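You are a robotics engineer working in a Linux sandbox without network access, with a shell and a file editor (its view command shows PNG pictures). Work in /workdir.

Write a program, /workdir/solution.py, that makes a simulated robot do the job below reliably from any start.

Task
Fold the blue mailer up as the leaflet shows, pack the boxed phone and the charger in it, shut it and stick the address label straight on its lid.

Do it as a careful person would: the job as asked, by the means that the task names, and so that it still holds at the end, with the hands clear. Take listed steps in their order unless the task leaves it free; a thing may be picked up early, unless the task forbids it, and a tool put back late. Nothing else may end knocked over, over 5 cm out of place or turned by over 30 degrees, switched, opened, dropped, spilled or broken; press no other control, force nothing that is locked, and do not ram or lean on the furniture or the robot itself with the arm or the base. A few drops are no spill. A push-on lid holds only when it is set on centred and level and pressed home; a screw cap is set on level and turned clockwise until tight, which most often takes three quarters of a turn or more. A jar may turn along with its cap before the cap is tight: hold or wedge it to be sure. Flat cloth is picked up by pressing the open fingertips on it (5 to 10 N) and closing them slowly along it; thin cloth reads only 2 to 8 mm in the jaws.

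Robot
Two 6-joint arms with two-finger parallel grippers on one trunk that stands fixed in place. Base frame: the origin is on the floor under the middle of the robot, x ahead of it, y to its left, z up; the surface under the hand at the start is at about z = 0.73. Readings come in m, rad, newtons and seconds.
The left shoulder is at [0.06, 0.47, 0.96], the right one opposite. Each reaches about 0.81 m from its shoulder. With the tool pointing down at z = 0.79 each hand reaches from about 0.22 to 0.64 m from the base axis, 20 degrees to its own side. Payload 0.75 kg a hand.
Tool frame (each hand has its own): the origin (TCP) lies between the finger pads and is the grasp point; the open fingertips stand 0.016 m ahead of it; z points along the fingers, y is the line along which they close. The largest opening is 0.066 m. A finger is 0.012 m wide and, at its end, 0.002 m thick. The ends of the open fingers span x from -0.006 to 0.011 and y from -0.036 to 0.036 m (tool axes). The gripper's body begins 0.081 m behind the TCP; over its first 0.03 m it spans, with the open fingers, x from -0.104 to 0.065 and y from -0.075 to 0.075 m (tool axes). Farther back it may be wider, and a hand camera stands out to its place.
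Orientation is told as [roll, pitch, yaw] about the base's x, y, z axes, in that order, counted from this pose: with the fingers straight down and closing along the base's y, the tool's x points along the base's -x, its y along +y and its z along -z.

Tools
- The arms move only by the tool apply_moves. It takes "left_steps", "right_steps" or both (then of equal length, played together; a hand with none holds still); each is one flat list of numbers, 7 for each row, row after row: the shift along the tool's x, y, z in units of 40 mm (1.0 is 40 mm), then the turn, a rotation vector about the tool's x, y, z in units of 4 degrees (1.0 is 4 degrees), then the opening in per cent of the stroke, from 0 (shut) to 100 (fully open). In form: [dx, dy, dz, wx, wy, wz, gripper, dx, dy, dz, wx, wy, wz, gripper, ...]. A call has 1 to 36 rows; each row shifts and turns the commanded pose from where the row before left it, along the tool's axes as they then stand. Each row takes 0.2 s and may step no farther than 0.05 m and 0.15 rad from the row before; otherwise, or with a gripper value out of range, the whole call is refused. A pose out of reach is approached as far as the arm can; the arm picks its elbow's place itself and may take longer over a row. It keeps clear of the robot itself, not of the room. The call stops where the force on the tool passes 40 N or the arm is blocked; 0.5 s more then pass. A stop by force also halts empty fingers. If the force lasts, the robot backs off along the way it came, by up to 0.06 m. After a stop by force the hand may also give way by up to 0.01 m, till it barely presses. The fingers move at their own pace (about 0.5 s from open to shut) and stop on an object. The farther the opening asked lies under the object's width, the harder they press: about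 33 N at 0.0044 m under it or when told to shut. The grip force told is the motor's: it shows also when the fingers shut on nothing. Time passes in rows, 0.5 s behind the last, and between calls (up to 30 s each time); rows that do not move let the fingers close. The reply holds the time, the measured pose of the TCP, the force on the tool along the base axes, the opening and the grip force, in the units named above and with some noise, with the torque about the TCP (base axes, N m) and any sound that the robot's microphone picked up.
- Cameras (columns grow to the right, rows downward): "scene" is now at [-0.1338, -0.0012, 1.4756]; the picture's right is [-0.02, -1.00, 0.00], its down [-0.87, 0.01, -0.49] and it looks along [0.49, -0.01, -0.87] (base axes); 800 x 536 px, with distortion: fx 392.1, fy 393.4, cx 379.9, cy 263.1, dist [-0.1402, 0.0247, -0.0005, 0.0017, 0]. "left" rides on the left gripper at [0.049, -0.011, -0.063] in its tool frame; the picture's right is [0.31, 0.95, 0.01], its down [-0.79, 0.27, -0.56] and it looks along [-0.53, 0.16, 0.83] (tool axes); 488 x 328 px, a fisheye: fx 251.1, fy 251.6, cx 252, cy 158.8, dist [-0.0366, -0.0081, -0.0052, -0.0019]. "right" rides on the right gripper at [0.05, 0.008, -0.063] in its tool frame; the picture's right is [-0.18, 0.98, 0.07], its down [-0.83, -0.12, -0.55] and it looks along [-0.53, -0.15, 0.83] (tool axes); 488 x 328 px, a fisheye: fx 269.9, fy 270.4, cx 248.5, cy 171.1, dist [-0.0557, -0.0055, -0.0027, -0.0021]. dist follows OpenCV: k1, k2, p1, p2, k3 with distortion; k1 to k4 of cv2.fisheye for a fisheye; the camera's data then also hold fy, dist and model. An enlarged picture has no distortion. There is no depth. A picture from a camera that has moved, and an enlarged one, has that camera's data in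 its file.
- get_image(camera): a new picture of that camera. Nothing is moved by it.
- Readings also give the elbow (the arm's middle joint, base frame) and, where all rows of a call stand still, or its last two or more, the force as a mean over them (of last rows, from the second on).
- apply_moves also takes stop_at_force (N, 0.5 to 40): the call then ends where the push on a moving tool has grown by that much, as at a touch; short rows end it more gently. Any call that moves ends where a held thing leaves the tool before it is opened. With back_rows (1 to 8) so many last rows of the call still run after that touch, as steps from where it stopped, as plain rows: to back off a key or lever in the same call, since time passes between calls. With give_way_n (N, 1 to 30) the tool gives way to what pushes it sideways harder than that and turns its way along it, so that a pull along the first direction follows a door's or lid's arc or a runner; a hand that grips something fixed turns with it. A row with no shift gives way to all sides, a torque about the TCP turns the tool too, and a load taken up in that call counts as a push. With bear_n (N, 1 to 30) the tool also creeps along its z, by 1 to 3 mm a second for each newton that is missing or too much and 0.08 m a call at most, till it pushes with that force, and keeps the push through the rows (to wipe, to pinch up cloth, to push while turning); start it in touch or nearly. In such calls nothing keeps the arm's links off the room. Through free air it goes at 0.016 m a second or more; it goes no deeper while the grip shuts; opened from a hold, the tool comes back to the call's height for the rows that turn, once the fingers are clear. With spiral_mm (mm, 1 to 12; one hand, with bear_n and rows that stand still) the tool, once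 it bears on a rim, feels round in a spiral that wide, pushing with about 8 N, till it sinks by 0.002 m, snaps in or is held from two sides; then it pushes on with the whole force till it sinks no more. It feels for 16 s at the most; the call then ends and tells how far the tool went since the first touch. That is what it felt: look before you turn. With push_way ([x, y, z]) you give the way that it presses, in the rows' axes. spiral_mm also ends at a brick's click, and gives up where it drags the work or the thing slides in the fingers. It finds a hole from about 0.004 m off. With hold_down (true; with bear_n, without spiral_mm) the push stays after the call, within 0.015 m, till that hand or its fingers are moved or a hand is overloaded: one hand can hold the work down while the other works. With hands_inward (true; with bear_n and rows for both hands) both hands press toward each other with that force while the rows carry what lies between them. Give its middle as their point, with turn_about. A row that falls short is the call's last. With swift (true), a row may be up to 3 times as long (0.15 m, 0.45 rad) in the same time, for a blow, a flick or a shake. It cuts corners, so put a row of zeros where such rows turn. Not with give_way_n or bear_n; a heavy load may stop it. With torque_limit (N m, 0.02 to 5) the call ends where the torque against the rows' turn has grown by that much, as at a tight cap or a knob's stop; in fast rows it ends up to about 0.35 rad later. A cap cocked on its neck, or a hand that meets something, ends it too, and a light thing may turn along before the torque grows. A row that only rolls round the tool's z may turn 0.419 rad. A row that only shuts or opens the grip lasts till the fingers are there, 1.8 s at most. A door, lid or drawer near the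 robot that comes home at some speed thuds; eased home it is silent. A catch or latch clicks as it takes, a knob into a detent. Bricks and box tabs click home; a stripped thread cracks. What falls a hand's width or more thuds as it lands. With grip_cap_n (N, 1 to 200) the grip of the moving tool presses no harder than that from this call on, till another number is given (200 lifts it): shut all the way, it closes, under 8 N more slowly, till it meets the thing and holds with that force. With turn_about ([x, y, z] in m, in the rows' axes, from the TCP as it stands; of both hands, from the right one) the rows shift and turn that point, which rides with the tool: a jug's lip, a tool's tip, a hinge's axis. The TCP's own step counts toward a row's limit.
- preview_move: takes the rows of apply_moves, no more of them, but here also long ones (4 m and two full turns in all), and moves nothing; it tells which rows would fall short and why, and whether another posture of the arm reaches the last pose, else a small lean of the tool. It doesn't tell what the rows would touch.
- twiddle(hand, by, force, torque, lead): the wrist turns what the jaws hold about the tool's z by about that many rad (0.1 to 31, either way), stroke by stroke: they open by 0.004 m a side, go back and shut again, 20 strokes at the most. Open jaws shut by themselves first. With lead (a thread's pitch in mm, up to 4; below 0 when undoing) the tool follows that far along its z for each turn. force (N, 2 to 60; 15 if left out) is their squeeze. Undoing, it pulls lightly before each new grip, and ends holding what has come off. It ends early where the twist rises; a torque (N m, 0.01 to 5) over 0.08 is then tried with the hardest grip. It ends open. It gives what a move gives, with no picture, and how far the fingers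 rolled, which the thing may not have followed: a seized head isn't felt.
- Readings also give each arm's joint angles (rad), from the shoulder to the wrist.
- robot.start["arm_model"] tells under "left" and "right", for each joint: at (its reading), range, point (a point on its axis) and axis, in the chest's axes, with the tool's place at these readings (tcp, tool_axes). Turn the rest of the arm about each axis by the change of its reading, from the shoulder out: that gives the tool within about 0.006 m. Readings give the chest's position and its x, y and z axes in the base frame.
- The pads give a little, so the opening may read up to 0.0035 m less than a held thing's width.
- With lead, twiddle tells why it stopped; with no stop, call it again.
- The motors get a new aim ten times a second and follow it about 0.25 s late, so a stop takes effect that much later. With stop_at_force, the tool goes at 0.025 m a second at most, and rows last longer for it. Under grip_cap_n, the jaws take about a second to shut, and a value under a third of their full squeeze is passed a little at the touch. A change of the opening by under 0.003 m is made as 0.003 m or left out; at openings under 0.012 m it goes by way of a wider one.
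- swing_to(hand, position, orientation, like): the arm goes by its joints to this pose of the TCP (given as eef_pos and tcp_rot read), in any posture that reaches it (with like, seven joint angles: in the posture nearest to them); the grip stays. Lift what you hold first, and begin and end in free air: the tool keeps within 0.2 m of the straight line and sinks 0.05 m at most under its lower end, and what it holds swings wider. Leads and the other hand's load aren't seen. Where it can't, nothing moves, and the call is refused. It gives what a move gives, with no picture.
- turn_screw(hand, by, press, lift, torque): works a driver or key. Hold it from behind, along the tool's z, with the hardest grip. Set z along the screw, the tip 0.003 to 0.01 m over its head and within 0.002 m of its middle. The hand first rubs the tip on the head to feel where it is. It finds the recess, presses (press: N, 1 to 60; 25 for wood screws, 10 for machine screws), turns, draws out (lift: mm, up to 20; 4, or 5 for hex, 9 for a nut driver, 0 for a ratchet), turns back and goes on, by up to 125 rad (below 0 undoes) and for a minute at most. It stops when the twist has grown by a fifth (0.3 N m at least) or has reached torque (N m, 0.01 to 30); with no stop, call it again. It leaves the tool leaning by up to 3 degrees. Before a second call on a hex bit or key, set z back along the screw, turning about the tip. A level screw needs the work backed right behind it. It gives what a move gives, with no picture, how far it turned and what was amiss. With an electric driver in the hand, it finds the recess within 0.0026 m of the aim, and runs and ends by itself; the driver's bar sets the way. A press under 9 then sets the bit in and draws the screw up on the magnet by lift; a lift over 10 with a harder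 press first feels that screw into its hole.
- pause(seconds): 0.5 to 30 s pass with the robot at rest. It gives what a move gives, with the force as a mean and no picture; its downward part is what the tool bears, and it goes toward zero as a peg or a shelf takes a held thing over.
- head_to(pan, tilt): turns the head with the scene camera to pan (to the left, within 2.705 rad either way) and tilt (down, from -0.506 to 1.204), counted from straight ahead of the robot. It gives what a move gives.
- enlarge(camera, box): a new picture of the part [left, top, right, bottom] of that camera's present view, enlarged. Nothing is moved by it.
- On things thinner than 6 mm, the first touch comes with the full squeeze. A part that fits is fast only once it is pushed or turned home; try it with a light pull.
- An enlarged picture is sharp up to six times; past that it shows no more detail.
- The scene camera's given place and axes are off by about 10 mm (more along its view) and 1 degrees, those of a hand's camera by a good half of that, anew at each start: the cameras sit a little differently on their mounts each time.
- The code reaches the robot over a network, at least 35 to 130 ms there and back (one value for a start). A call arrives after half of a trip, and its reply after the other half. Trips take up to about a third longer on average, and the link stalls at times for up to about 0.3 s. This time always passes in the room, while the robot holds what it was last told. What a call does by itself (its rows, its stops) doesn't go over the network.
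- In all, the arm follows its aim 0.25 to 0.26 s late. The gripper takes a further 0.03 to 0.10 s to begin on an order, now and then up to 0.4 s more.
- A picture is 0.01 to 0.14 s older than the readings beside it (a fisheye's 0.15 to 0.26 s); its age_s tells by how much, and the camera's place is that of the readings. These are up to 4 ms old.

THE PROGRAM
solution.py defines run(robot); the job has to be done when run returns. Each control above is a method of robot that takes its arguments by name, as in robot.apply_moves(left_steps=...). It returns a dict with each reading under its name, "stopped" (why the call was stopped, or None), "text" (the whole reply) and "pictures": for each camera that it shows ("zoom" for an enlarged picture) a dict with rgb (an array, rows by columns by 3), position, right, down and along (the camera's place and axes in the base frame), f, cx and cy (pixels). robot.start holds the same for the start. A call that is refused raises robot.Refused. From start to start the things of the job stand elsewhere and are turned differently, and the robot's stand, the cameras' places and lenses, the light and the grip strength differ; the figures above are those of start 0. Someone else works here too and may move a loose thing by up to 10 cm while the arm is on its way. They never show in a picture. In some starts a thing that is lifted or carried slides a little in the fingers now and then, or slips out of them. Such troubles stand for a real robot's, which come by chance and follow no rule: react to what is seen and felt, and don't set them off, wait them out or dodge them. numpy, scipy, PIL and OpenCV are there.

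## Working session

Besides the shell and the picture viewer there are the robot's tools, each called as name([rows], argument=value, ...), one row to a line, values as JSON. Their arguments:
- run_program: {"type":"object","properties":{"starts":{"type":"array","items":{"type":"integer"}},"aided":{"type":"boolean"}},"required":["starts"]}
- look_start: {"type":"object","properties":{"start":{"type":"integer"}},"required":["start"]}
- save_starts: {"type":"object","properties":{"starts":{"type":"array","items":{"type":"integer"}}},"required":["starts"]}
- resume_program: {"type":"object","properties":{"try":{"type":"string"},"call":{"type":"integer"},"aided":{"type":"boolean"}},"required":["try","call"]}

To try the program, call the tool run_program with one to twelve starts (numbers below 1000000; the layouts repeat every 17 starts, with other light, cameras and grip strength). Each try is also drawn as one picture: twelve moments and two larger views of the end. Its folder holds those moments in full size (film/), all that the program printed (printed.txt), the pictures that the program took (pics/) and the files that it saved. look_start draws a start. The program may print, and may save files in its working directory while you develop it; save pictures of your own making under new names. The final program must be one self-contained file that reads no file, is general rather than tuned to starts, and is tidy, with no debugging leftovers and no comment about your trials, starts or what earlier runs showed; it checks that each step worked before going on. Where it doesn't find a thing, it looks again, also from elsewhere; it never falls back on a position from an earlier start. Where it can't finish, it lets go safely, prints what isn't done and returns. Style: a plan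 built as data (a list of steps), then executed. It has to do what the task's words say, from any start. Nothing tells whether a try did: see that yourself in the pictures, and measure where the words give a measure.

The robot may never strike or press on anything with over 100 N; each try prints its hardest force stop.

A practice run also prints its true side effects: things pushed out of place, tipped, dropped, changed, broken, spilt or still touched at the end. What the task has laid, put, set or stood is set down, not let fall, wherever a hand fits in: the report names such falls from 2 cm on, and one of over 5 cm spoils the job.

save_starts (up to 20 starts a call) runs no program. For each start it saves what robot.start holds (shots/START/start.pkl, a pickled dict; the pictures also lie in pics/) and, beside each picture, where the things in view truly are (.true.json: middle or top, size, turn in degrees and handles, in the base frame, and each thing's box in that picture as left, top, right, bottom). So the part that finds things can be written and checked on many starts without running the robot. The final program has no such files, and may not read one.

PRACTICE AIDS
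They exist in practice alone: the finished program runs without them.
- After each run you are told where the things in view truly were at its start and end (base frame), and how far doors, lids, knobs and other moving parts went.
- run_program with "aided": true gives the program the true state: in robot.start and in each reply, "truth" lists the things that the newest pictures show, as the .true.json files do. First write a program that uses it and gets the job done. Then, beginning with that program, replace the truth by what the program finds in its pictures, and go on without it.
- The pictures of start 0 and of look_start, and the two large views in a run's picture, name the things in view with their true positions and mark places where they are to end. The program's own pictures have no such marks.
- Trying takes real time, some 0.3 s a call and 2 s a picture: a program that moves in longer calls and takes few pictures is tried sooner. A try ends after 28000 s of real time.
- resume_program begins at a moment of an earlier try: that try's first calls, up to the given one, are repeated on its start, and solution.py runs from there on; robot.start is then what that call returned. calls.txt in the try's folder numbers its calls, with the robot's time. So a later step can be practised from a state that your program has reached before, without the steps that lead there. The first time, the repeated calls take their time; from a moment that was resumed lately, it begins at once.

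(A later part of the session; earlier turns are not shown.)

run_program(starts=[123,124,125,126,127,128,129,130,131,132,133,134], aided=false)

```text
start 123: the program ran to its end; ended at 944 s after 351 calls; force stops 0; side effects: none; picture: runs/095_start123/film.png
truly, at the start (base frame, m): blue mailer middle [0.355, -0.042, 0.727], turned -88.0 degrees; boxed phone middle [0.532, 0.398, 0.734], turned 56.0 degrees; blue mailer inside top [0.359, -0.042, 0.728], turned -88.0 degrees; charger middle [0.443, 0.217, 0.734], turned -104.0 degrees; address label middle [0.49, -0.326, 0.801], turned -93.0 degrees; blue mailer right outer wall middle [0.36, -0.165, 0.727], turned to -0.0 degrees (shut 90.0, open 0.0); blue mailer right front ear middle [0.28, -0.158, 0.727], turned to -0.0 degrees (shut 90.0, open 0.0); blue mailer right wall top middle [0.361, -0.198, 0.727], turned to -0.0 degrees (shut 90.0, open 0.0); blue mailer front wall middle [0.275, -0.045, 0.727], turned to 0.0 degrees (shut 90.0, open 0.0); blue mailer right inner wall middle [0.363, -0.23, 0.727], turned to -0.0 degrees (shut 90.0, open 0.0); blue mailer right back ear middle [0.439, -0.151, 0.727], turned to 0.0 degrees (shut 90.0, open 0.0); blue mailer back wall middle [0.436, -0.039, 0.727], turned to -0.0 degrees (shut 90.0, open 0.0); blue mailer left inner wall middle [0.348, 0.146, 0.727], turned to -0.0 degrees (shut 90.0, open 0.0); blue mailer left wall top middle [0.349, 0.114, 0.727], turned to -0.0 degrees (shut 90.0, open 0.0); blue mailer right lid wing middle [0.52, -0.139, 0.727], turned to 0.0 degrees (shut 90.0, open 0.0); blue mailer left front ear middle [0.271, 0.067, 0.727], turned to -0.0 degrees (shut 90.0, open 0.0)
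truly, at the end (base frame, m): blue mailer middle [0.367, 0.033, 0.727], turned -97.0 degrees; boxed phone middle [0.532, 0.398, 0.734], turned 56.0 degrees; blue mailer inside top [0.371, 0.033, 0.728], turned -97.0 degrees; charger middle [0.541, 0.249, 0.734], turned -103.0 degrees; address label middle [0.49, -0.326, 0.801], turned -93.0 degrees; blue mailer right wall top middle [0.35, -0.097, 0.776], turned to 37.7 degrees (shut 90.0, open 0.0); blue mailer right inner wall middle [0.354, -0.07, 0.789], turned to 72.7 degrees (shut 90.0, open 0.0); blue mailer left inner wall middle [0.391, 0.219, 0.727], turned to -0.0 degrees (shut 90.0, open 0.0); blue mailer left wall top middle [0.387, 0.188, 0.727], turned to 0.2 degrees (shut 90.0, open 0.0); blue mailer right outer wall middle [0.353, -0.078, 0.75], turned to 50.3 degrees (shut 90.0, open 0.0); blue mailer left lid wing middle [0.481, 0.123, 0.818], turned to 2.2 degrees (shut 90.0, open 0.0); blue mailer left front ear middle [0.348, 0.127, 0.757], turned to 88.5 degrees (shut 90.0, open 0.0); blue mailer left outer wall middle [0.383, 0.155, 0.727], turned to -0.0 degrees (shut 90.0, open 0.0); blue mailer right front ear middle [0.325, -0.052, 0.757], turned to 91.4 degrees (shut 90.0, open 0.0); blue mailer left back ear middle [0.414, 0.118, 0.759], turned to 88.4 degrees (shut 90.0, open 0.0); blue mailer right lid wing middle [0.453, -0.082, 0.82], turned to 7.9 degrees (shut 90.0, open 0.0)
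truly, parts that move: blue mailer right outer wall turns from 90 (shut) to 0 (open) degrees: -0 at the start, -0 to 90.5 on the way, 50.3 at the end; blue mailer right front ear turns from 90 (shut) to 0 (open) degrees: -0 at the start, -20.7 to 167.6 on the way, 91.4 at the end; blue mailer right wall top turns from 90 (shut) to 0 (open) degrees: -0 at the start, -0 to 66 on the way, 37.7 at the end; blue mailer front wall turns from 90 (shut) to 0 (open) degrees: 0 at the start, 0 to 143.7 on the way, 85.9 at the end; blue mailer right inner wall turns from 90 (shut) to 0 (open) degrees: -0 at the start, -0 to 124.3 on the way, 72.7 at the end; blue mailer right back ear turns from 90 (shut) to 0 (open) degrees: 0 at the start, -1.3 to 165.5 on the way, 89.1 at the end; blue mailer back wall turns from 90 (shut) to 0 (open) degrees: -0 at the start, -0 to 138.2 on the way, 78 at the end; blue mailer left inner wall turns from 90 (shut) to 0 (open) degrees: -0 at the start, -0 to -0 on the way, -0 at the end
Stopped: it didn't work in six tries. Not done: roll and lock the right side wall; crease the left side wall; raise the left side wall; roll and lock the left side wall; pack the boxed phone; pack the charger; fold the tuck flap; fold the right wing; fold the left wing; shut the lid; stick the address label on; press the lid home.

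start 124: the program ran to its end; ended at 1343 s after 487 calls; force stops 0; side effects: none; picture: runs/095_start124/film.png
truly, at the start (base frame, m): blue mailer middle [0.294, 0.073, 0.732], turned -123.0 degrees; boxed phone middle [0.418, 0.439, 0.739], turned -101.0 degrees; blue mailer inside top [0.297, 0.071, 0.734], turned -123.0 degrees; charger middle [0.267, 0.32, 0.739], turned 128.0 degrees; address label middle [0.428, -0.215, 0.806], turned -114.0 degrees; blue mailer back wall middle [0.362, 0.029, 0.732], turned to -0.0 degrees (shut 90.0, open 0.0); blue mailer right back ear middle [0.3, -0.065, 0.732], turned to 0.0 degrees (shut 90.0, open 0.0); blue mailer right lid wing middle [0.373, -0.101, 0.732], turned to 0.0 degrees (shut 90.0, open 0.0); blue mailer lid middle [0.429, -0.014, 0.732], turned to -0.0 degrees (shut 90.0, open 0.0); blue mailer right outer wall middle [0.227, -0.031, 0.732], turned to -0.0 degrees (shut 90.0, open 0.0); blue mailer right wall top middle [0.21, -0.059, 0.732], turned to -0.0 degrees (shut 90.0, open 0.0); blue mailer tuck flap middle [0.493, -0.055, 0.732], turned to -0.0 degrees (shut 90.0, open 0.0); blue mailer right inner wall middle [0.192, -0.086, 0.732], turned to -0.0 degrees (shut 90.0, open 0.0); blue mailer left back ear middle [0.421, 0.124, 0.732], turned to 0.0 degrees (shut 90.0, open 0.0); blue mailer left lid wing middle [0.485, 0.073, 0.732], turned to 0.0 degrees (shut 90.0, open 0.0); blue mailer right front ear middle [0.166, 0.021, 0.732], turned to -0.0 degrees (shut 90.0, open 0.0)
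truly, at the end (base frame, m): blue mailer middle [0.312, 0.141, 0.732], turned -82.0 degrees; blue mailer inside top [0.316, 0.142, 0.734], turned -82.0 degrees; charger middle [0.315, 0.138, 0.759], turned 97.0 degrees; address label middle [0.315, 0.124, 0.791], turned -83.0 degrees; blue mailer right wall top middle [0.324, 0.052, 0.791], turned to 92.5 degrees (shut 90.0, open 0.0); blue mailer left wall top middle [0.3, 0.23, 0.791], turned to 88.9 degrees (shut 90.0, open 0.0); blue mailer right outer wall middle [0.325, 0.048, 0.762], turned to 89.5 degrees (shut 90.0, open 0.0); blue mailer right front ear middle [0.295, 0.048, 0.76], turned to 89.6 degrees (shut 90.0, open 0.0); blue mailer left outer wall middle [0.299, 0.234, 0.762], turned to 89.5 degrees (shut 90.0, open 0.0); blue mailer right lid wing middle [0.324, 0.06, 0.767], turned to 89.0 degrees (shut 90.0, open 0.0); blue mailer right inner wall middle [0.324, 0.055, 0.762], turned to 86.8 degrees (shut 90.0, open 0.0); blue mailer left front ear middle [0.271, 0.226, 0.76], turned to 89.4 degrees (shut 90.0, open 0.0); blue mailer left inner wall middle [0.3, 0.227, 0.763], turned to 90.4 degrees (shut 90.0, open 0.0); blue mailer left lid wing middle [0.302, 0.222, 0.767], turned to 89.9 degrees (shut 90.0, open 0.0); blue mailer lid middle [0.312, 0.141, 0.789], turned to 91.4 degrees (shut 90.0, open 0.0); label feeder middle [0.469, -0.233, 0.768], turned -114.0 degrees
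truly, parts that move: blue mailer back wall turns from 90 (shut) to 0 (open) degrees: -0 at the start, -0.3 to 139.6 on the way, 91.2 at the end; blue mailer right back ear turns from 90 (shut) to 0 (open) degrees: 0 at the start, -3.7 to 163.2 on the way, 89.5 at the end; blue mailer right lid wing turns from 90 (shut) to 0 (open) degrees: 0 at the start, 0 to 151.2 on the way, 89 at the end; blue mailer lid turns from 90 (shut) to 0 (open) degrees: -0 at the start, -70.7 to 91.5 on the way, 91.4 at the end; blue mailer right outer wall turns from 90 (shut) to 0 (open) degrees: -0 at the start, -4.3 to 90.5 on the way, 89.5 at the end; blue mailer right wall top turns from 90 (shut) to 0 (open) degrees: -0 at the start, -0 to 95.5 on the way, 92.5 at the end; blue mailer tuck flap turns from 90 (shut) to 0 (open) degrees: -0 at the start, -0 to 140.9 on the way, 88.1 at the end; blue mailer right inner wall turns from 90 (shut) to 0 (open) degrees: -0 at the start, -0 to 110.4 on the way, 86.8 at the end
The mailer is packed, shut and labelled.

start 125: the program ran to its end; ended at 1304 s after 465 calls; force stops 0; side effects: none; picture: runs/095_start125/film.png
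truly, at the start (base frame, m): blue mailer middle [0.334, -0.061, 0.733], turned -82.0 degrees; boxed phone middle [0.45, 0.225, 0.74], turned 155.0 degrees; blue mailer inside top [0.338, -0.061, 0.735], turned -82.0 degrees; charger middle [0.332, 0.326, 0.74], turned 97.0 degrees; address label middle [0.45, -0.358, 0.807], turned -115.0 degrees; blue mailer right outer wall middle [0.352, -0.183, 0.733], turned to -0.0 degrees (shut 90.0, open 0.0); blue mailer right front ear middle [0.272, -0.184, 0.733], turned to -0.0 degrees (shut 90.0, open 0.0); blue mailer right wall top middle [0.357, -0.215, 0.733], turned to -0.0 degrees (shut 90.0, open 0.0); blue mailer left inner wall middle [0.307, 0.124, 0.733], turned to -0.0 degrees (shut 90.0, open 0.0); blue mailer front wall middle [0.254, -0.073, 0.733], turned to 0.0 degrees (shut 90.0, open 0.0); blue mailer right inner wall middle [0.362, -0.247, 0.733], turned to -0.0 degrees (shut 90.0, open 0.0); blue mailer left wall top middle [0.311, 0.093, 0.733], turned to -0.0 degrees (shut 90.0, open 0.0); blue mailer right back ear middle [0.429, -0.161, 0.733], turned to 0.0 degrees (shut 90.0, open 0.0); blue mailer left outer wall middle [0.316, 0.06, 0.733], turned to -0.0 degrees (shut 90.0, open 0.0); blue mailer left back ear middle [0.396, 0.062, 0.733], turned to 0.0 degrees (shut 90.0, open 0.0); blue mailer back wall middle [0.414, -0.049, 0.733], turned to -0.0 degrees (shut 90.0, open 0.0)
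truly, at the end (base frame, m): blue mailer middle [0.337, 0.049, 0.733], turned -90.0 degrees; charger middle [0.341, 0.046, 0.76], turned 88.0 degrees; address label middle [0.335, 0.03, 0.792], turned -90.0 degrees; blue mailer right wall top middle [0.337, -0.042, 0.792], turned to 92.1 degrees (shut 90.0, open 0.0); blue mailer left wall top middle [0.337, 0.139, 0.792], turned to 90.4 degrees (shut 90.0, open 0.0); blue mailer right outer wall middle [0.337, -0.045, 0.763], turned to 89.5 degrees (shut 90.0, open 0.0); blue mailer left outer wall middle [0.337, 0.142, 0.763], turned to 89.5 degrees (shut 90.0, open 0.0); blue mailer right front ear middle [0.308, -0.042, 0.762], turned to 89.4 degrees (shut 90.0, open 0.0); blue mailer left front ear middle [0.307, 0.139, 0.762], turned to 89.5 degrees (shut 90.0, open 0.0); blue mailer right lid wing middle [0.338, -0.034, 0.769], turned to 89.0 degrees (shut 90.0, open 0.0); blue mailer right inner wall middle [0.337, -0.038, 0.763], turned to 87.2 degrees (shut 90.0, open 0.0); blue mailer left inner wall middle [0.337, 0.135, 0.764], turned to 88.9 degrees (shut 90.0, open 0.0); blue mailer left lid wing middle [0.338, 0.131, 0.769], turned to 90.0 degrees (shut 90.0, open 0.0); grey lead middle [0.351, 0.435, 0.734]; blue mailer lid middle [0.337, 0.049, 0.79], turned to 91.5 degrees (shut 90.0, open 0.0); blue mailer front wall middle [0.285, 0.048, 0.763], turned to 89.3 degrees (shut 90.0, open 0.0)
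truly, parts that move: blue mailer right outer wall turns from 90 (shut) to 0 (open) degrees: -0 at the start, -0 to 90.5 on the way, 89.5 at the end; blue mailer right front ear turns from 90 (shut) to 0 (open) degrees: -0 at the start, -16.6 to 167.3 on the way, 89.4 at the end; blue mailer right wall top turns from 90 (shut) to 0 (open) degrees: -0 at the start, -0 to 93.9 on the way, 92.1 at the end; blue mailer left inner wall turns from 90 (shut) to 0 (open) degrees: -0 at the start, -0 to 110.8 on the way, 88.9 at the end; blue mailer front wall turns from 90 (shut) to 0 (open) degrees: 0 at the start, 0 to 142.3 on the way, 89.3 at the end; blue mailer right inner wall turns from 90 (shut) to 0 (open) degrees: -0 at the start, -0 to 110.2 on the way, 87.2 at the end; blue mailer left wall top turns from 90 (shut) to 0 (open) degrees: -0 at the start, -0 to 99.3 on the way, 90.4 at the end; blue mailer right back ear turns from 90 (shut) to 0 (open) degrees: 0 at the start, -1.2 to 167.1 on the way, 89.5 at the end
pack the boxed phone: the boxed phone has been moved
The mailer is packed, shut and labelled.

start 126: the program ran to its end; ended at 1276 s after 466 calls; force stops 0; side effects: none; picture: runs/095_start126/film.png
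truly, at the start (base frame, m): blue mailer middle [0.326, -0.028, 0.729], turned -94.0 degrees; boxed phone middle [0.386, 0.406, 0.736], turned -134.0 degrees; blue mailer inside top [0.33, -0.028, 0.73], turned -94.0 degrees; charger middle [0.543, 0.123, 0.736], turned 65.0 degrees; address label middle [0.442, -0.308, 0.803], turned -83.0 degrees; blue mailer left inner wall middle [0.338, 0.16, 0.729], turned to -0.0 degrees (shut 90.0, open 0.0); blue mailer left wall top middle [0.336, 0.128, 0.729], turned to -0.0 degrees (shut 90.0, open 0.0); blue mailer left outer wall middle [0.334, 0.095, 0.729], turned to -0.0 degrees (shut 90.0, open 0.0); blue mailer left back ear middle [0.413, 0.08, 0.729], turned to 0.0 degrees (shut 90.0, open 0.0); blue mailer left front ear middle [0.254, 0.09, 0.729], turned to -0.0 degrees (shut 90.0, open 0.0); blue mailer front wall middle [0.246, -0.023, 0.729], turned to 0.0 degrees (shut 90.0, open 0.0); blue mailer right front ear middle [0.24, -0.135, 0.729], turned to -0.0 degrees (shut 90.0, open 0.0); blue mailer right outer wall middle [0.319, -0.15, 0.729], turned to -0.0 degrees (shut 90.0, open 0.0); blue mailer left lid wing middle [0.493, 0.066, 0.729], turned to 0.0 degrees (shut 90.0, open 0.0); blue mailer right wall top middle [0.317, -0.183, 0.729], turned to -0.0 degrees (shut 90.0, open 0.0); blue mailer back wall middle [0.407, -0.033, 0.729], turned to -0.0 degrees (shut 90.0, open 0.0)
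truly, at the end (base frame, m): blue mailer middle [0.351, 0.081, 0.729], turned -86.0 degrees; blue mailer inside top [0.355, 0.082, 0.73], turned -86.0 degrees; charger middle [0.347, 0.075, 0.756], turned 93.0 degrees; address label middle [0.349, 0.061, 0.787], turned -85.0 degrees; blue mailer left wall top middle [0.345, 0.171, 0.788], turned to 87.3 degrees (shut 90.0, open 0.0); blue mailer right wall top middle [0.356, -0.009, 0.788], turned to 88.9 degrees (shut 90.0, open 0.0); blue mailer left outer wall middle [0.345, 0.175, 0.759], turned to 89.5 degrees (shut 90.0, open 0.0); blue mailer right outer wall middle [0.357, -0.012, 0.759], turned to 89.5 degrees (shut 90.0, open 0.0); blue mailer left front ear middle [0.316, 0.169, 0.757], turned to 89.4 degrees (shut 90.0, open 0.0); blue mailer left inner wall middle [0.345, 0.168, 0.76], turned to 92.0 degrees (shut 90.0, open 0.0); blue mailer right front ear middle [0.327, -0.01, 0.757], turned to 89.4 degrees (shut 90.0, open 0.0); blue mailer left lid wing middle [0.347, 0.163, 0.764], turned to 90.5 degrees (shut 90.0, open 0.0); blue mailer right inner wall middle [0.356, -0.005, 0.759], turned to 90.4 degrees (shut 90.0, open 0.0); blue mailer right lid wing middle [0.357, -0.001, 0.764], turned to 89.3 degrees (shut 90.0, open 0.0); blue mailer lid middle [0.351, 0.081, 0.786], turned to 91.5 degrees (shut 90.0, open 0.0); label feeder middle [0.486, -0.302, 0.765], turned -83.0 degrees
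truly, parts that move: blue mailer left inner wall turns from 90 (shut) to 0 (open) degrees: -0 at the start, -0 to 110.8 on the way, 92 at the end; blue mailer left wall top turns from 90 (shut) to 0 (open) degrees: -0 at the start, -0 to 99.2 on the way, 87.3 at the end; blue mailer left outer wall turns from 90 (shut) to 0 (open) degrees: -0 at the start, -0.2 to 90.5 on the way, 89.5 at the end; blue mailer left back ear turns from 90 (shut) to 0 (open) degrees: 0 at the start, -6.7 to 168.3 on the way, 89.5 at the end; blue mailer left front ear turns from 90 (shut) to 0 (open) degrees: -0 at the start, -14.5 to 170.9 on the way, 89.4 at the end; blue mailer front wall turns from 90 (shut) to 0 (open) degrees: 0 at the start, 0 to 141.8 on the way, 89.3 at the end; blue mailer right front ear turns from 90 (shut) to 0 (open) degrees: -0 at the start, -14.5 to 160.3 on the way, 89.4 at the end; blue mailer right outer wall turns from 90 (shut) to 0 (open) degrees: -0 at the start, -0 to 90.5 on the way, 89.5 at the end
The mailer is packed, shut and labelled.

start 127: the program ran to its end; ended at 1229 s after 448 calls; force stops 0; side effects: none; picture: runs/095_start127/film.png
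truly, at the start (base frame, m): blue mailer middle [0.338, 0.002, 0.728], turned -83.0 degrees; boxed phone middle [0.522, 0.42, 0.735], turned -39.0 degrees; blue mailer inside top [0.342, 0.002, 0.73], turned -83.0 degrees; charger middle [0.52, 0.267, 0.736], turned -76.0 degrees; address label middle [0.505, -0.302, 0.802], turned -90.0 degrees; blue mailer right outer wall middle [0.353, -0.12, 0.728], turned to -0.0 degrees (shut 90.0, open 0.0); blue mailer right wall top middle [0.357, -0.153, 0.728], turned to -0.0 degrees (shut 90.0, open 0.0); blue mailer left inner wall middle [0.315, 0.188, 0.728], turned to -0.0 degrees (shut 90.0, open 0.0); blue mailer right front ear middle [0.273, -0.12, 0.728], turned to -0.0 degrees (shut 90.0, open 0.0); blue mailer right back ear middle [0.431, -0.1, 0.728], turned to 0.0 degrees (shut 90.0, open 0.0); blue mailer right inner wall middle [0.361, -0.185, 0.728], turned to -0.0 degrees (shut 90.0, open 0.0); blue mailer left wall top middle [0.319, 0.156, 0.728], turned to -0.0 degrees (shut 90.0, open 0.0); blue mailer front wall middle [0.258, -0.008, 0.728], turned to 0.0 degrees (shut 90.0, open 0.0); blue mailer left back ear middle [0.403, 0.123, 0.728], turned to 0.0 degrees (shut 90.0, open 0.0); blue mailer back wall middle [0.418, 0.012, 0.728], turned to -0.0 degrees (shut 90.0, open 0.0); blue mailer left outer wall middle [0.323, 0.124, 0.728], turned to -0.0 degrees (shut 90.0, open 0.0)
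truly, at the end (base frame, m): blue mailer middle [0.334, 0.081, 0.728], turned -87.0 degrees; boxed phone middle [0.334, 0.079, 0.738], turned -87.0 degrees; charger middle [0.336, 0.07, 0.756], turned -90.0 degrees; address label middle [0.332, 0.062, 0.787], turned -86.0 degrees; blue mailer left wall top middle [0.329, 0.171, 0.788], turned to 83.1 degrees (shut 90.0, open 0.0); blue mailer right wall top middle [0.338, -0.009, 0.788], turned to 88.8 degrees (shut 90.0, open 0.0); blue mailer left outer wall middle [0.329, 0.174, 0.758], turned to 89.6 degrees (shut 90.0, open 0.0); blue mailer right outer wall middle [0.339, -0.013, 0.758], turned to 89.5 degrees (shut 90.0, open 0.0); blue mailer left front ear middle [0.3, 0.169, 0.757], turned to 89.4 degrees (shut 90.0, open 0.0); blue mailer right front ear middle [0.309, -0.011, 0.757], turned to 89.4 degrees (shut 90.0, open 0.0); blue mailer left inner wall middle [0.329, 0.167, 0.76], turned to 96.2 degrees (shut 90.0, open 0.0); blue mailer left lid wing middle [0.331, 0.163, 0.764], turned to 89.0 degrees (shut 90.0, open 0.0); blue mailer right lid wing middle [0.339, -0.001, 0.764], turned to 89.0 degrees (shut 90.0, open 0.0); blue mailer right inner wall middle [0.338, -0.006, 0.759], turned to 90.5 degrees (shut 90.0, open 0.0); blue mailer lid middle [0.334, 0.081, 0.785], turned to 91.4 degrees (shut 90.0, open 0.0); blue mailer tuck flap middle [0.285, 0.078, 0.757], turned to 88.2 degrees (shut 90.0, open 0.0)
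truly, parts that move: blue mailer right outer wall turns from 90 (shut) to 0 (open) degrees: -0 at the start, -0 to 90.6 on the way, 89.5 at the end; blue mailer right wall top turns from 90 (shut) to 0 (open) degrees: -0 at the start, -0 to 90 on the way, 88.8 at the end; blue mailer left inner wall turns from 90 (shut) to 0 (open) degrees: -0 at the start, -0 to 110.5 on the way, 96.2 at the end; blue mailer right front ear turns from 90 (shut) to 0 (open) degrees: -0 at the start, -11.8 to 166 on the way, 89.4 at the end; blue mailer right back ear turns from 90 (shut) to 0 (open) degrees: 0 at the start, -1.2 to 165.5 on the way, 89.5 at the end; blue mailer right inner wall turns from 90 (shut) to 0 (open) degrees: -0 at the start, -0 to 110.7 on the way, 90.5 at the end; blue mailer left wall top turns from 90 (shut) to 0 (open) degrees: -0 at the start, -0 to 99.4 on the way, 83.1 at the end; blue mailer front wall turns from 90 (shut) to 0 (open) degrees: 0 at the start, 0 to 140.5 on the way, 89.3 at the end
The mailer is packed, shut and labelled.

start 128: the program ran to its end; ended at 1250 s after 473 calls; force stops 0; side effects: none; picture: runs/095_start128/film.png
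truly, at the start (base frame, m): blue mailer middle [0.308, 0.054, 0.722], turned -89.0 degrees; boxed phone middle [0.594, 0.256, 0.729], turned 140.0 degrees; blue mailer inside top [0.312, 0.054, 0.723], turned -89.0 degrees; charger middle [0.467, 0.295, 0.729], turned -113.0 degrees; address label middle [0.512, -0.209, 0.796], turned -77.0 degrees; blue mailer right wall top middle [0.312, -0.102, 0.722], turned to -0.0 degrees (shut 90.0, open 0.0); blue mailer right outer wall middle [0.311, -0.069, 0.722], turned to -0.0 degrees (shut 90.0, open 0.0); blue mailer right inner wall middle [0.313, -0.134, 0.722], turned to -0.0 degrees (shut 90.0, open 0.0); blue mailer right back ear middle [0.39, -0.057, 0.722], turned to 0.0 degrees (shut 90.0, open 0.0); blue mailer right front ear middle [0.231, -0.061, 0.722], turned to -0.0 degrees (shut 90.0, open 0.0); blue mailer right lid wing middle [0.471, -0.046, 0.722], turned to 0.0 degrees (shut 90.0, open 0.0); blue mailer left inner wall middle [0.304, 0.241, 0.722], turned to -0.0 degrees (shut 90.0, open 0.0); blue mailer left wall top middle [0.305, 0.209, 0.722], turned to -0.0 degrees (shut 90.0, open 0.0); blue mailer back wall middle [0.39, 0.055, 0.722], turned to -0.0 degrees (shut 90.0, open 0.0); blue mailer left outer wall middle [0.306, 0.177, 0.722], turned to -0.0 degrees (shut 90.0, open 0.0); blue mailer left back ear middle [0.385, 0.168, 0.722], turned to 0.0 degrees (shut 90.0, open 0.0)
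truly, at the end (base frame, m): blue mailer middle [0.333, -0.014, 0.722], turned -87.0 degrees; charger middle [0.335, -0.012, 0.749], turned -89.0 degrees; address label middle [0.333, -0.034, 0.78], turned -88.0 degrees; blue mailer left wall top middle [0.329, 0.076, 0.781], turned to 91.8 degrees (shut 90.0, open 0.0); blue mailer right wall top middle [0.337, -0.104, 0.781], turned to 89.8 degrees (shut 90.0, open 0.0); blue mailer left outer wall middle [0.329, 0.079, 0.752], turned to 89.5 degrees (shut 90.0, open 0.0); blue mailer right outer wall middle [0.337, -0.108, 0.752], turned to 89.5 degrees (shut 90.0, open 0.0); blue mailer left front ear middle [0.3, 0.075, 0.75], turned to 89.4 degrees (shut 90.0, open 0.0); blue mailer right front ear middle [0.308, -0.105, 0.75], turned to 89.4 degrees (shut 90.0, open 0.0); blue mailer right inner wall middle [0.337, -0.1, 0.752], turned to 89.5 degrees (shut 90.0, open 0.0); blue mailer left inner wall middle [0.329, 0.072, 0.752], turned to 87.5 degrees (shut 90.0, open 0.0); blue mailer right lid wing middle [0.338, -0.096, 0.757], turned to 89.7 degrees (shut 90.0, open 0.0); blue mailer left lid wing middle [0.331, 0.068, 0.757], turned to 90.3 degrees (shut 90.0, open 0.0); blue mailer lid middle [0.334, -0.014, 0.778], turned to 91.5 degrees (shut 90.0, open 0.0); blue mailer front wall middle [0.281, -0.016, 0.751], turned to 89.3 degrees (shut 90.0, open 0.0); blue mailer tuck flap middle [0.284, -0.016, 0.75], turned to 88.1 degrees (shut 90.0, open 0.0)
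truly, parts that move: blue mailer right wall top turns from 90 (shut) to 0 (open) degrees: -0 at the start, -0 to 90.8 on the way, 89.8 at the end; blue mailer right outer wall turns from 90 (shut) to 0 (open) degrees: -0 at the start, -0 to 90.6 on the way, 89.5 at the end; blue mailer right inner wall turns from 90 (shut) to 0 (open) degrees: -0 at the start, -0 to 110.5 on the way, 89.5 at the end; blue mailer right back ear turns from 90 (shut) to 0 (open) degrees: 0 at the start, -1.4 to 160.9 on the way, 89.5 at the end; blue mailer right front ear turns from 90 (shut) to 0 (open) degrees: -0 at the start, -11.8 to 165.5 on the way, 89.4 at the end; blue mailer right lid wing turns from 90 (shut) to 0 (open) degrees: 0 at the start, 0 to 155.3 on the way, 89.7 at the end; blue mailer left inner wall turns from 90 (shut) to 0 (open) degrees: -0 at the start, -0 to 110.2 on the way, 87.5 at the end; blue mailer left wall top turns from 90 (shut) to 0 (open) degrees: -0 at the start, -0 to 99.5 on the way, 91.8 at the end
The mailer is packed, shut and labelled.

start 129: the program ran to its end; ended at 1281 s after 470 calls; force stops 0; side effects: none; picture: runs/095_start129/film.png
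truly, at the start (base frame, m): blue mailer middle [0.269, 0.019, 0.732], turned -97.0 degrees; boxed phone middle [0.466, 0.292, 0.739], turned -149.0 degrees; blue mailer inside top [0.273, 0.019, 0.733], turned -97.0 degrees; charger middle [0.249, 0.375, 0.739], turned 146.0 degrees; address label middle [0.399, -0.221, 0.806], turned -109.0 degrees; blue mailer right back ear middle [0.334, -0.102, 0.732], turned to 0.0 degrees (shut 90.0, open 0.0); blue mailer back wall middle [0.349, 0.009, 0.732], turned to -0.0 degrees (shut 90.0, open 0.0); blue mailer right lid wing middle [0.415, -0.104, 0.732], turned to 0.0 degrees (shut 90.0, open 0.0); blue mailer lid middle [0.428, -0.001, 0.732], turned to -0.0 degrees (shut 90.0, open 0.0); blue mailer right outer wall middle [0.253, -0.103, 0.732], turned to -0.0 degrees (shut 90.0, open 0.0); blue mailer left inner wall middle [0.293, 0.206, 0.732], turned to -0.0 degrees (shut 90.0, open 0.0); blue mailer right wall top middle [0.249, -0.135, 0.732], turned to -0.0 degrees (shut 90.0, open 0.0); blue mailer left wall top middle [0.289, 0.174, 0.732], turned to -0.0 degrees (shut 90.0, open 0.0); blue mailer right inner wall middle [0.245, -0.167, 0.732], turned to -0.0 degrees (shut 90.0, open 0.0); blue mailer left back ear middle [0.362, 0.121, 0.732], turned to 0.0 degrees (shut 90.0, open 0.0); blue mailer tuck flap middle [0.503, -0.011, 0.732], turned to -0.0 degrees (shut 90.0, open 0.0)
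truly, at the end (base frame, m): blue mailer middle [0.336, 0.122, 0.732], turned -85.0 degrees; charger middle [0.341, 0.109, 0.759], turned 94.0 degrees; address label middle [0.338, 0.105, 0.79], turned -85.0 degrees; blue mailer right wall top middle [0.345, 0.032, 0.791], turned to 93.2 degrees (shut 90.0, open 0.0); blue mailer left wall top middle [0.328, 0.212, 0.791], turned to 87.1 degrees (shut 90.0, open 0.0); blue mailer right outer wall middle [0.345, 0.029, 0.762], turned to 89.6 degrees (shut 90.0, open 0.0); blue mailer left outer wall middle [0.328, 0.215, 0.762], turned to 89.5 degrees (shut 90.0, open 0.0); blue mailer right front ear middle [0.315, 0.03, 0.76], turned to 89.6 degrees (shut 90.0, open 0.0); blue mailer right lid wing middle [0.345, 0.04, 0.767], turned to 89.0 degrees (shut 90.0, open 0.0); blue mailer left front ear middle [0.299, 0.209, 0.76], turned to 89.4 degrees (shut 90.0, open 0.0); blue mailer right inner wall middle [0.344, 0.036, 0.762], turned to 86.1 degrees (shut 90.0, open 0.0); blue mailer left inner wall middle [0.329, 0.208, 0.763], turned to 92.2 degrees (shut 90.0, open 0.0); blue mailer left lid wing middle [0.33, 0.203, 0.767], turned to 92.4 degrees (shut 90.0, open 0.0); label feeder middle [0.442, -0.236, 0.768], turned -109.0 degrees; grey lead middle [0.309, 0.511, 0.732]; blue mailer lid middle [0.337, 0.122, 0.789], turned to 91.4 degrees (shut 90.0, open 0.0)
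truly, parts that move: blue mailer right back ear turns from 90 (shut) to 0 (open) degrees: 0 at the start, -1.1 to 163.6 on the way, 89.5 at the end; blue mailer back wall turns from 90 (shut) to 0 (open) degrees: -0 at the start, -0 to 105.8 on the way, 91.1 at the end; blue mailer right lid wing turns from 90 (shut) to 0 (open) degrees: 0 at the start, 0 to 150.5 on the way, 89 at the end; blue mailer lid turns from 90 (shut) to 0 (open) degrees: -0 at the start, -69.9 to 91.5 on the way, 91.4 at the end; blue mailer right outer wall turns from 90 (shut) to 0 (open) degrees: -0 at the start, -0 to 90.4 on the way, 89.6 at the end; blue mailer left inner wall turns from 90 (shut) to 0 (open) degrees: -0 at the start, -0 to 110.5 on the way, 92.2 at the end; blue mailer right wall top turns from 90 (shut) to 0 (open) degrees: -0 at the start, -0 to 96.4 on the way, 93.2 at the end; blue mailer left wall top turns from 90 (shut) to 0 (open) degrees: -0 at the start, -0 to 99.4 on the way, 87.1 at the end
The mailer is packed, shut and labelled.

start 130: the program ran to its end; ended at 1294 s after 466 calls; force stops 0; side effects: none; picture: runs/095_start130/film.png
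truly, at the start (base frame, m): blue mailer middle [0.313, 0.065, 0.732], turned -102.0 degrees; boxed phone middle [0.544, 0.259, 0.739], turned 43.0 degrees; blue mailer inside top [0.317, 0.064, 0.734], turned -102.0 degrees; charger middle [0.281, 0.327, 0.739], turned 111.0 degrees; address label middle [0.355, -0.286, 0.806], turned -65.0 degrees; blue mailer right outer wall middle [0.287, -0.055, 0.732], turned to -0.0 degrees (shut 90.0, open 0.0); blue mailer right wall top middle [0.28, -0.087, 0.732], turned to -0.0 degrees (shut 90.0, open 0.0); blue mailer right inner wall middle [0.273, -0.118, 0.732], turned to -0.0 degrees (shut 90.0, open 0.0); blue mailer right front ear middle [0.211, -0.027, 0.732], turned to -0.0 degrees (shut 90.0, open 0.0); blue mailer right back ear middle [0.367, -0.062, 0.732], turned to 0.0 degrees (shut 90.0, open 0.0); blue mailer left wall top middle [0.347, 0.218, 0.732], turned to -0.0 degrees (shut 90.0, open 0.0); blue mailer left inner wall middle [0.353, 0.249, 0.732], turned to -0.0 degrees (shut 90.0, open 0.0); blue mailer left outer wall middle [0.34, 0.185, 0.732], turned to -0.0 degrees (shut 90.0, open 0.0); blue mailer front wall middle [0.234, 0.083, 0.732], turned to 0.0 degrees (shut 90.0, open 0.0); blue mailer back wall middle [0.392, 0.048, 0.732], turned to -0.0 degrees (shut 90.0, open 0.0); blue mailer left back ear middle [0.415, 0.158, 0.732], turned to 0.0 degrees (shut 90.0, open 0.0)
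truly, at the end (base frame, m): blue mailer middle [0.324, 0.154, 0.732], turned -81.0 degrees; blue mailer inside top [0.328, 0.154, 0.734], turned -81.0 degrees; charger middle [0.328, 0.142, 0.759], turned 97.0 degrees; address label middle [0.328, 0.135, 0.791], turned -81.0 degrees; blue mailer left wall top middle [0.31, 0.243, 0.791], turned to 89.7 degrees (shut 90.0, open 0.0); blue mailer right wall top middle [0.338, 0.065, 0.791], turned to 92.9 degrees (shut 90.0, open 0.0); blue mailer left outer wall middle [0.31, 0.246, 0.762], turned to 89.5 degrees (shut 90.0, open 0.0); blue mailer left front ear middle [0.281, 0.238, 0.761], turned to 89.4 degrees (shut 90.0, open 0.0); blue mailer right outer wall middle [0.338, 0.061, 0.762], turned to 89.6 degrees (shut 90.0, open 0.0); blue mailer left inner wall middle [0.311, 0.239, 0.763], turned to 89.6 degrees (shut 90.0, open 0.0); blue mailer left lid wing middle [0.313, 0.234, 0.767], turned to 91.8 degrees (shut 90.0, open 0.0); blue mailer right front ear middle [0.309, 0.06, 0.761], turned to 89.6 degrees (shut 90.0, open 0.0); blue mailer right inner wall middle [0.337, 0.068, 0.762], turned to 86.4 degrees (shut 90.0, open 0.0); blue mailer right lid wing middle [0.338, 0.074, 0.767], turned to 92.8 degrees (shut 90.0, open 0.0); label feeder middle [0.396, -0.267, 0.768], turned -65.0 degrees; blue mailer lid middle [0.324, 0.154, 0.789], turned to 91.5 degrees (shut 90.0, open 0.0)
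truly, parts that move: blue mailer right outer wall turns from 90 (shut) to 0 (open) degrees: -0 at the start, -0.1 to 90.5 on the way, 89.6 at the end; blue mailer right wall top turns from 90 (shut) to 0 (open) degrees: -0 at the start, -0 to 98.3 on the way, 92.9 at the end; blue mailer right inner wall turns from 90 (shut) to 0 (open) degrees: -0 at the start, -0 to 110.4 on the way, 86.4 at the end; blue mailer right front ear turns from 90 (shut) to 0 (open) degrees: -0 at the start, -26 to 170.2 on the way, 89.6 at the end; blue mailer right back ear turns from 90 (shut) to 0 (open) degrees: 0 at the start, -1.2 to 168.7 on the way, 89.7 at the end; blue mailer left wall top turns from 90 (shut) to 0 (open) degrees: -0 at the start, -0 to 99.3 on the way, 89.7 at the end; blue mailer left inner wall turns from 90 (shut) to 0 (open) degrees: -0 at the start, -0 to 110.3 on the way, 89.6 at the end; blue mailer left outer wall turns from 90 (shut) to 0 (open) degrees: -0 at the start, -0.1 to 90.5 on the way, 89.5 at the end
The mailer is packed, shut and labelled.

start 131: the program ran to its end; ended at 1216 s after 447 calls; force stops 0; side effects: none; picture: runs/095_start131/film.png
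truly, at the start (base frame, m): blue mailer middle [0.347, -0.018, 0.736], turned -93.0 degrees; boxed phone middle [0.42, 0.395, 0.743], turned 99.0 degrees; blue mailer inside top [0.351, -0.018, 0.738], turned -93.0 degrees; charger middle [0.282, 0.345, 0.743], turned -142.0 degrees; address label middle [0.474, -0.288, 0.81], turned -95.0 degrees; blue mailer left inner wall middle [0.356, 0.17, 0.736], turned to -0.0 degrees (shut 90.0, open 0.0); blue mailer left wall top middle [0.354, 0.138, 0.736], turned to -0.0 degrees (shut 90.0, open 0.0); blue mailer left outer wall middle [0.353, 0.105, 0.736], turned to -0.0 degrees (shut 90.0, open 0.0); blue mailer left back ear middle [0.432, 0.091, 0.736], turned to 0.0 degrees (shut 90.0, open 0.0); blue mailer back wall middle [0.428, -0.022, 0.736], turned to -0.0 degrees (shut 90.0, open 0.0); blue mailer front wall middle [0.267, -0.014, 0.736], turned to 0.0 degrees (shut 90.0, open 0.0); blue mailer right outer wall middle [0.342, -0.141, 0.736], turned to -0.0 degrees (shut 90.0, open 0.0); blue mailer right back ear middle [0.422, -0.134, 0.736], turned to 0.0 degrees (shut 90.0, open 0.0); blue mailer right front ear middle [0.263, -0.127, 0.736], turned to -0.0 degrees (shut 90.0, open 0.0); blue mailer left front ear middle [0.273, 0.098, 0.736], turned to -0.0 degrees (shut 90.0, open 0.0); blue mailer right wall top middle [0.34, -0.174, 0.736], turned to -0.0 degrees (shut 90.0, open 0.0)
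truly, at the end (base frame, m): blue mailer middle [0.332, 0.095, 0.736], turned -84.0 degrees; charger middle [0.334, 0.096, 0.763], turned 96.0 degrees; address label middle [0.333, 0.077, 0.795], turned -84.0 degrees; blue mailer left wall top middle [0.322, 0.185, 0.795], turned to 87.8 degrees (shut 90.0, open 0.0); blue mailer right wall top middle [0.341, 0.006, 0.795], turned to 91.9 degrees (shut 90.0, open 0.0); blue mailer left outer wall middle [0.322, 0.188, 0.766], turned to 89.5 degrees (shut 90.0, open 0.0); blue mailer right outer wall middle [0.342, 0.002, 0.766], turned to 89.5 degrees (shut 90.0, open 0.0); blue mailer left front ear middle [0.293, 0.182, 0.764], turned to 89.4 degrees (shut 90.0, open 0.0); blue mailer right front ear middle [0.312, 0.003, 0.764], turned to 89.5 degrees (shut 90.0, open 0.0); blue mailer left inner wall middle [0.323, 0.181, 0.767], turned to 91.5 degrees (shut 90.0, open 0.0); blue mailer left lid wing middle [0.324, 0.176, 0.771], turned to 91.3 degrees (shut 90.0, open 0.0); blue mailer right inner wall middle [0.341, 0.009, 0.766], turned to 87.4 degrees (shut 90.0, open 0.0); blue mailer right lid wing middle [0.341, 0.014, 0.771], turned to 91.0 degrees (shut 90.0, open 0.0); blue mailer lid middle [0.332, 0.095, 0.793], turned to 91.5 degrees (shut 90.0, open 0.0); blue mailer front wall middle [0.28, 0.09, 0.765], turned to 89.3 degrees (shut 90.0, open 0.0); blue mailer tuck flap middle [0.283, 0.09, 0.764], turned to 88.1 degrees (shut 90.0, open 0.0)
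truly, parts that move: blue mailer left inner wall turns from 90 (shut) to 0 (open) degrees: -0 at the start, -0 to 110.1 on the way, 91.5 at the end; blue mailer left wall top turns from 90 (shut) to 0 (open) degrees: -0 at the start, -0 to 99.4 on the way, 87.8 at the end; blue mailer left outer wall turns from 90 (shut) to 0 (open) degrees: -0 at the start, -0 to 90.5 on the way, 89.5 at the end; blue mailer left back ear turns from 90 (shut) to 0 (open) degrees: 0 at the start, -7.6 to 168.6 on the way, 89.5 at the end; blue mailer back wall turns from 90 (shut) to 0 (open) degrees: -0 at the start, -0 to 107.9 on the way, 91.1 at the end; blue mailer front wall turns from 90 (shut) to 0 (open) degrees: 0 at the start, 0 to 141.2 on the way, 89.3 at the end; blue mailer right outer wall turns from 90 (shut) to 0 (open) degrees: -0 at the start, -0 to 90.5 on the way, 89.5 at the end; blue mailer right back ear turns from 90 (shut) to 0 (open) degrees: 0 at the start, -1.3 to 167.5 on the way, 89.5 at the end
The mailer is packed, shut and labelled.

start 132: the program ran to its end; ended at 1253 s after 453 calls; force stops 0; side effects: none; picture: runs/095_start132/film.png
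truly, at the start (base frame, m): blue mailer middle [0.332, -0.087, 0.721], turned -96.0 degrees; boxed phone middle [0.537, 0.073, 0.728], turned 178.0 degrees; blue mailer inside top [0.336, -0.087, 0.723], turned -96.0 degrees; charger middle [0.268, 0.262, 0.729], turned -77.0 degrees; address label middle [0.458, -0.444, 0.795], turned -106.0 degrees; label feeder middle [0.502, -0.456, 0.757], turned -106.0 degrees; blue mailer left inner wall middle [0.352, 0.1, 0.721], turned to -0.0 degrees (shut 90.0, open 0.0); blue mailer left wall top middle [0.348, 0.068, 0.721], turned to -0.0 degrees (shut 90.0, open 0.0); blue mailer right lid wing middle [0.481, -0.206, 0.721], turned to 0.0 degrees (shut 90.0, open 0.0); blue mailer right back ear middle [0.4, -0.207, 0.721], turned to 0.0 degrees (shut 90.0, open 0.0); blue mailer left outer wall middle [0.345, 0.036, 0.721], turned to -0.0 degrees (shut 90.0, open 0.0); blue mailer right inner wall middle [0.313, -0.274, 0.721], turned to -0.0 degrees (shut 90.0, open 0.0); blue mailer left back ear middle [0.423, 0.017, 0.721], turned to 0.0 degrees (shut 90.0, open 0.0); blue mailer right wall top middle [0.316, -0.242, 0.721], turned to -0.0 degrees (shut 90.0, open 0.0); blue mailer right outer wall middle [0.32, -0.209, 0.721], turned to -0.0 degrees (shut 90.0, open 0.0); blue mailer left front ear middle [0.265, 0.033, 0.721], turned to -0.0 degrees (shut 90.0, open 0.0)
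truly, at the end (base frame, m): blue mailer middle [0.357, 0.003, 0.721], turned -87.0 degrees; boxed phone middle [0.359, 0.0, 0.731], turned 92.0 degrees; charger middle [0.36, 0.005, 0.749], turned -87.0 degrees; address label middle [0.354, -0.016, 0.78], turned -87.0 degrees; blue mailer right wall top middle [0.361, -0.087, 0.78], turned to 91.5 degrees (shut 90.0, open 0.0); blue mailer left wall top middle [0.353, 0.093, 0.781], turned to 88.3 degrees (shut 90.0, open 0.0); blue mailer right outer wall middle [0.362, -0.09, 0.751], turned to 89.5 degrees (shut 90.0, open 0.0); blue mailer left outer wall middle [0.353, 0.097, 0.751], turned to 89.5 degrees (shut 90.0, open 0.0); blue mailer right front ear middle [0.332, -0.088, 0.75], turned to 89.4 degrees (shut 90.0, open 0.0); blue mailer right lid wing middle [0.362, -0.079, 0.757], turned to 89.0 degrees (shut 90.0, open 0.0); blue mailer right inner wall middle [0.361, -0.083, 0.752], turned to 87.8 degrees (shut 90.0, open 0.0); blue mailer left front ear middle [0.324, 0.092, 0.75], turned to 89.4 degrees (shut 90.0, open 0.0); blue mailer left inner wall middle [0.353, 0.089, 0.752], turned to 91.0 degrees (shut 90.0, open 0.0); blue mailer left lid wing middle [0.355, 0.085, 0.757], turned to 91.4 degrees (shut 90.0, open 0.0); blue mailer right back ear middle [0.39, -0.086, 0.749], turned to 89.5 degrees (shut 90.0, open 0.0); blue mailer lid middle [0.358, 0.003, 0.778], turned to 91.5 degrees (shut 90.0, open 0.0)
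truly, parts that move: blue mailer left inner wall turns from 90 (shut) to 0 (open) degrees: -0 at the start, -0 to 110.7 on the way, 91 at the end; blue mailer left wall top turns from 90 (shut) to 0 (open) degrees: -0 at the start, -0 to 99.3 on the way, 88.3 at the end; blue mailer right lid wing turns from 90 (shut) to 0 (open) degrees: 0 at the start, 0 to 151.3 on the way, 89 at the end; blue mailer right back ear turns from 90 (shut) to 0 (open) degrees: 0 at the start, -1.3 to 165.7 on the way, 89.5 at the end; blue mailer left outer wall turns from 90 (shut) to 0 (open) degrees: -0 at the start, -1.4 to 90.5 on the way, 89.5 at the end; blue mailer right inner wall turns from 90 (shut) to 0 (open) degrees: -0 at the start, -0 to 110.5 on the way, 87.8 at the end; blue mailer left back ear turns from 90 (shut) to 0 (open) degrees: 0 at the start, -6.8 to 167.6 on the way, 89.5 at the end; blue mailer right wall top turns from 90 (shut) to 0 (open) degrees: -0 at the start, -0 to 95.8 on the way, 91.5 at the end
The mailer is packed, shut and labelled.

start 133: the program ran to its end; ended at 1225 s after 442 calls; force stops 0; side effects: none; picture: runs/095_start133/film.png
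truly, at the start (base frame, m): blue mailer middle [0.358, 0.063, 0.735], turned -126.0 degrees; boxed phone middle [0.635, 0.186, 0.742], turned -1.0 degrees; blue mailer inside top [0.361, 0.06, 0.737], turned -126.0 degrees; charger middle [0.524, 0.381, 0.742], turned 104.0 degrees; address label middle [0.478, -0.389, 0.809], turned -79.0 degrees; blue mailer left front ear middle [0.36, 0.201, 0.735], turned to -0.0 degrees (shut 90.0, open 0.0); blue mailer left outer wall middle [0.43, 0.162, 0.735], turned to -0.0 degrees (shut 90.0, open 0.0); blue mailer left wall top middle [0.45, 0.189, 0.735], turned to -0.0 degrees (shut 90.0, open 0.0); blue mailer left inner wall middle [0.469, 0.215, 0.735], turned to -0.0 degrees (shut 90.0, open 0.0); blue mailer left back ear middle [0.488, 0.107, 0.735], turned to 0.0 degrees (shut 90.0, open 0.0); blue mailer front wall middle [0.293, 0.11, 0.735], turned to 0.0 degrees (shut 90.0, open 0.0); blue mailer right outer wall middle [0.285, -0.037, 0.735], turned to -0.0 degrees (shut 90.0, open 0.0); blue mailer right wall top middle [0.266, -0.063, 0.735], turned to -0.0 degrees (shut 90.0, open 0.0); blue mailer right inner wall middle [0.247, -0.089, 0.735], turned to -0.0 degrees (shut 90.0, open 0.0); blue mailer right back ear middle [0.356, -0.075, 0.735], turned to 0.0 degrees (shut 90.0, open 0.0); blue mailer right front ear middle [0.227, 0.019, 0.735], turned to -0.0 degrees (shut 90.0, open 0.0)
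truly, at the end (base frame, m): blue mailer middle [0.367, -0.021, 0.735], turned -89.0 degrees; charger middle [0.366, -0.018, 0.762], turned 92.0 degrees; address label middle [0.366, -0.042, 0.794], turned -90.0 degrees; blue mailer right wall top middle [0.369, -0.111, 0.794], turned to 91.6 degrees (shut 90.0, open 0.0); blue mailer left wall top middle [0.364, 0.069, 0.795], turned to 87.9 degrees (shut 90.0, open 0.0); blue mailer right outer wall middle [0.369, -0.115, 0.765], turned to 89.5 degrees (shut 90.0, open 0.0); blue mailer left outer wall middle [0.364, 0.072, 0.765], turned to 89.5 degrees (shut 90.0, open 0.0); blue mailer right front ear middle [0.34, -0.112, 0.764], turned to 89.4 degrees (shut 90.0, open 0.0); blue mailer left front ear middle [0.335, 0.068, 0.764], turned to 89.4 degrees (shut 90.0, open 0.0); blue mailer right inner wall middle [0.369, -0.107, 0.766], turned to 87.7 degrees (shut 90.0, open 0.0); blue mailer left inner wall middle [0.364, 0.065, 0.766], turned to 91.4 degrees (shut 90.0, open 0.0); blue mailer right lid wing middle [0.37, -0.102, 0.771], turned to 91.8 degrees (shut 90.0, open 0.0); blue mailer left lid wing middle [0.366, 0.06, 0.771], turned to 92.7 degrees (shut 90.0, open 0.0); blue mailer lid middle [0.367, -0.021, 0.792], turned to 91.5 degrees (shut 90.0, open 0.0); label feeder middle [0.522, -0.38, 0.771], turned -79.0 degrees; blue mailer front wall middle [0.315, -0.022, 0.765], turned to 89.3 degrees (shut 90.0, open 0.0)
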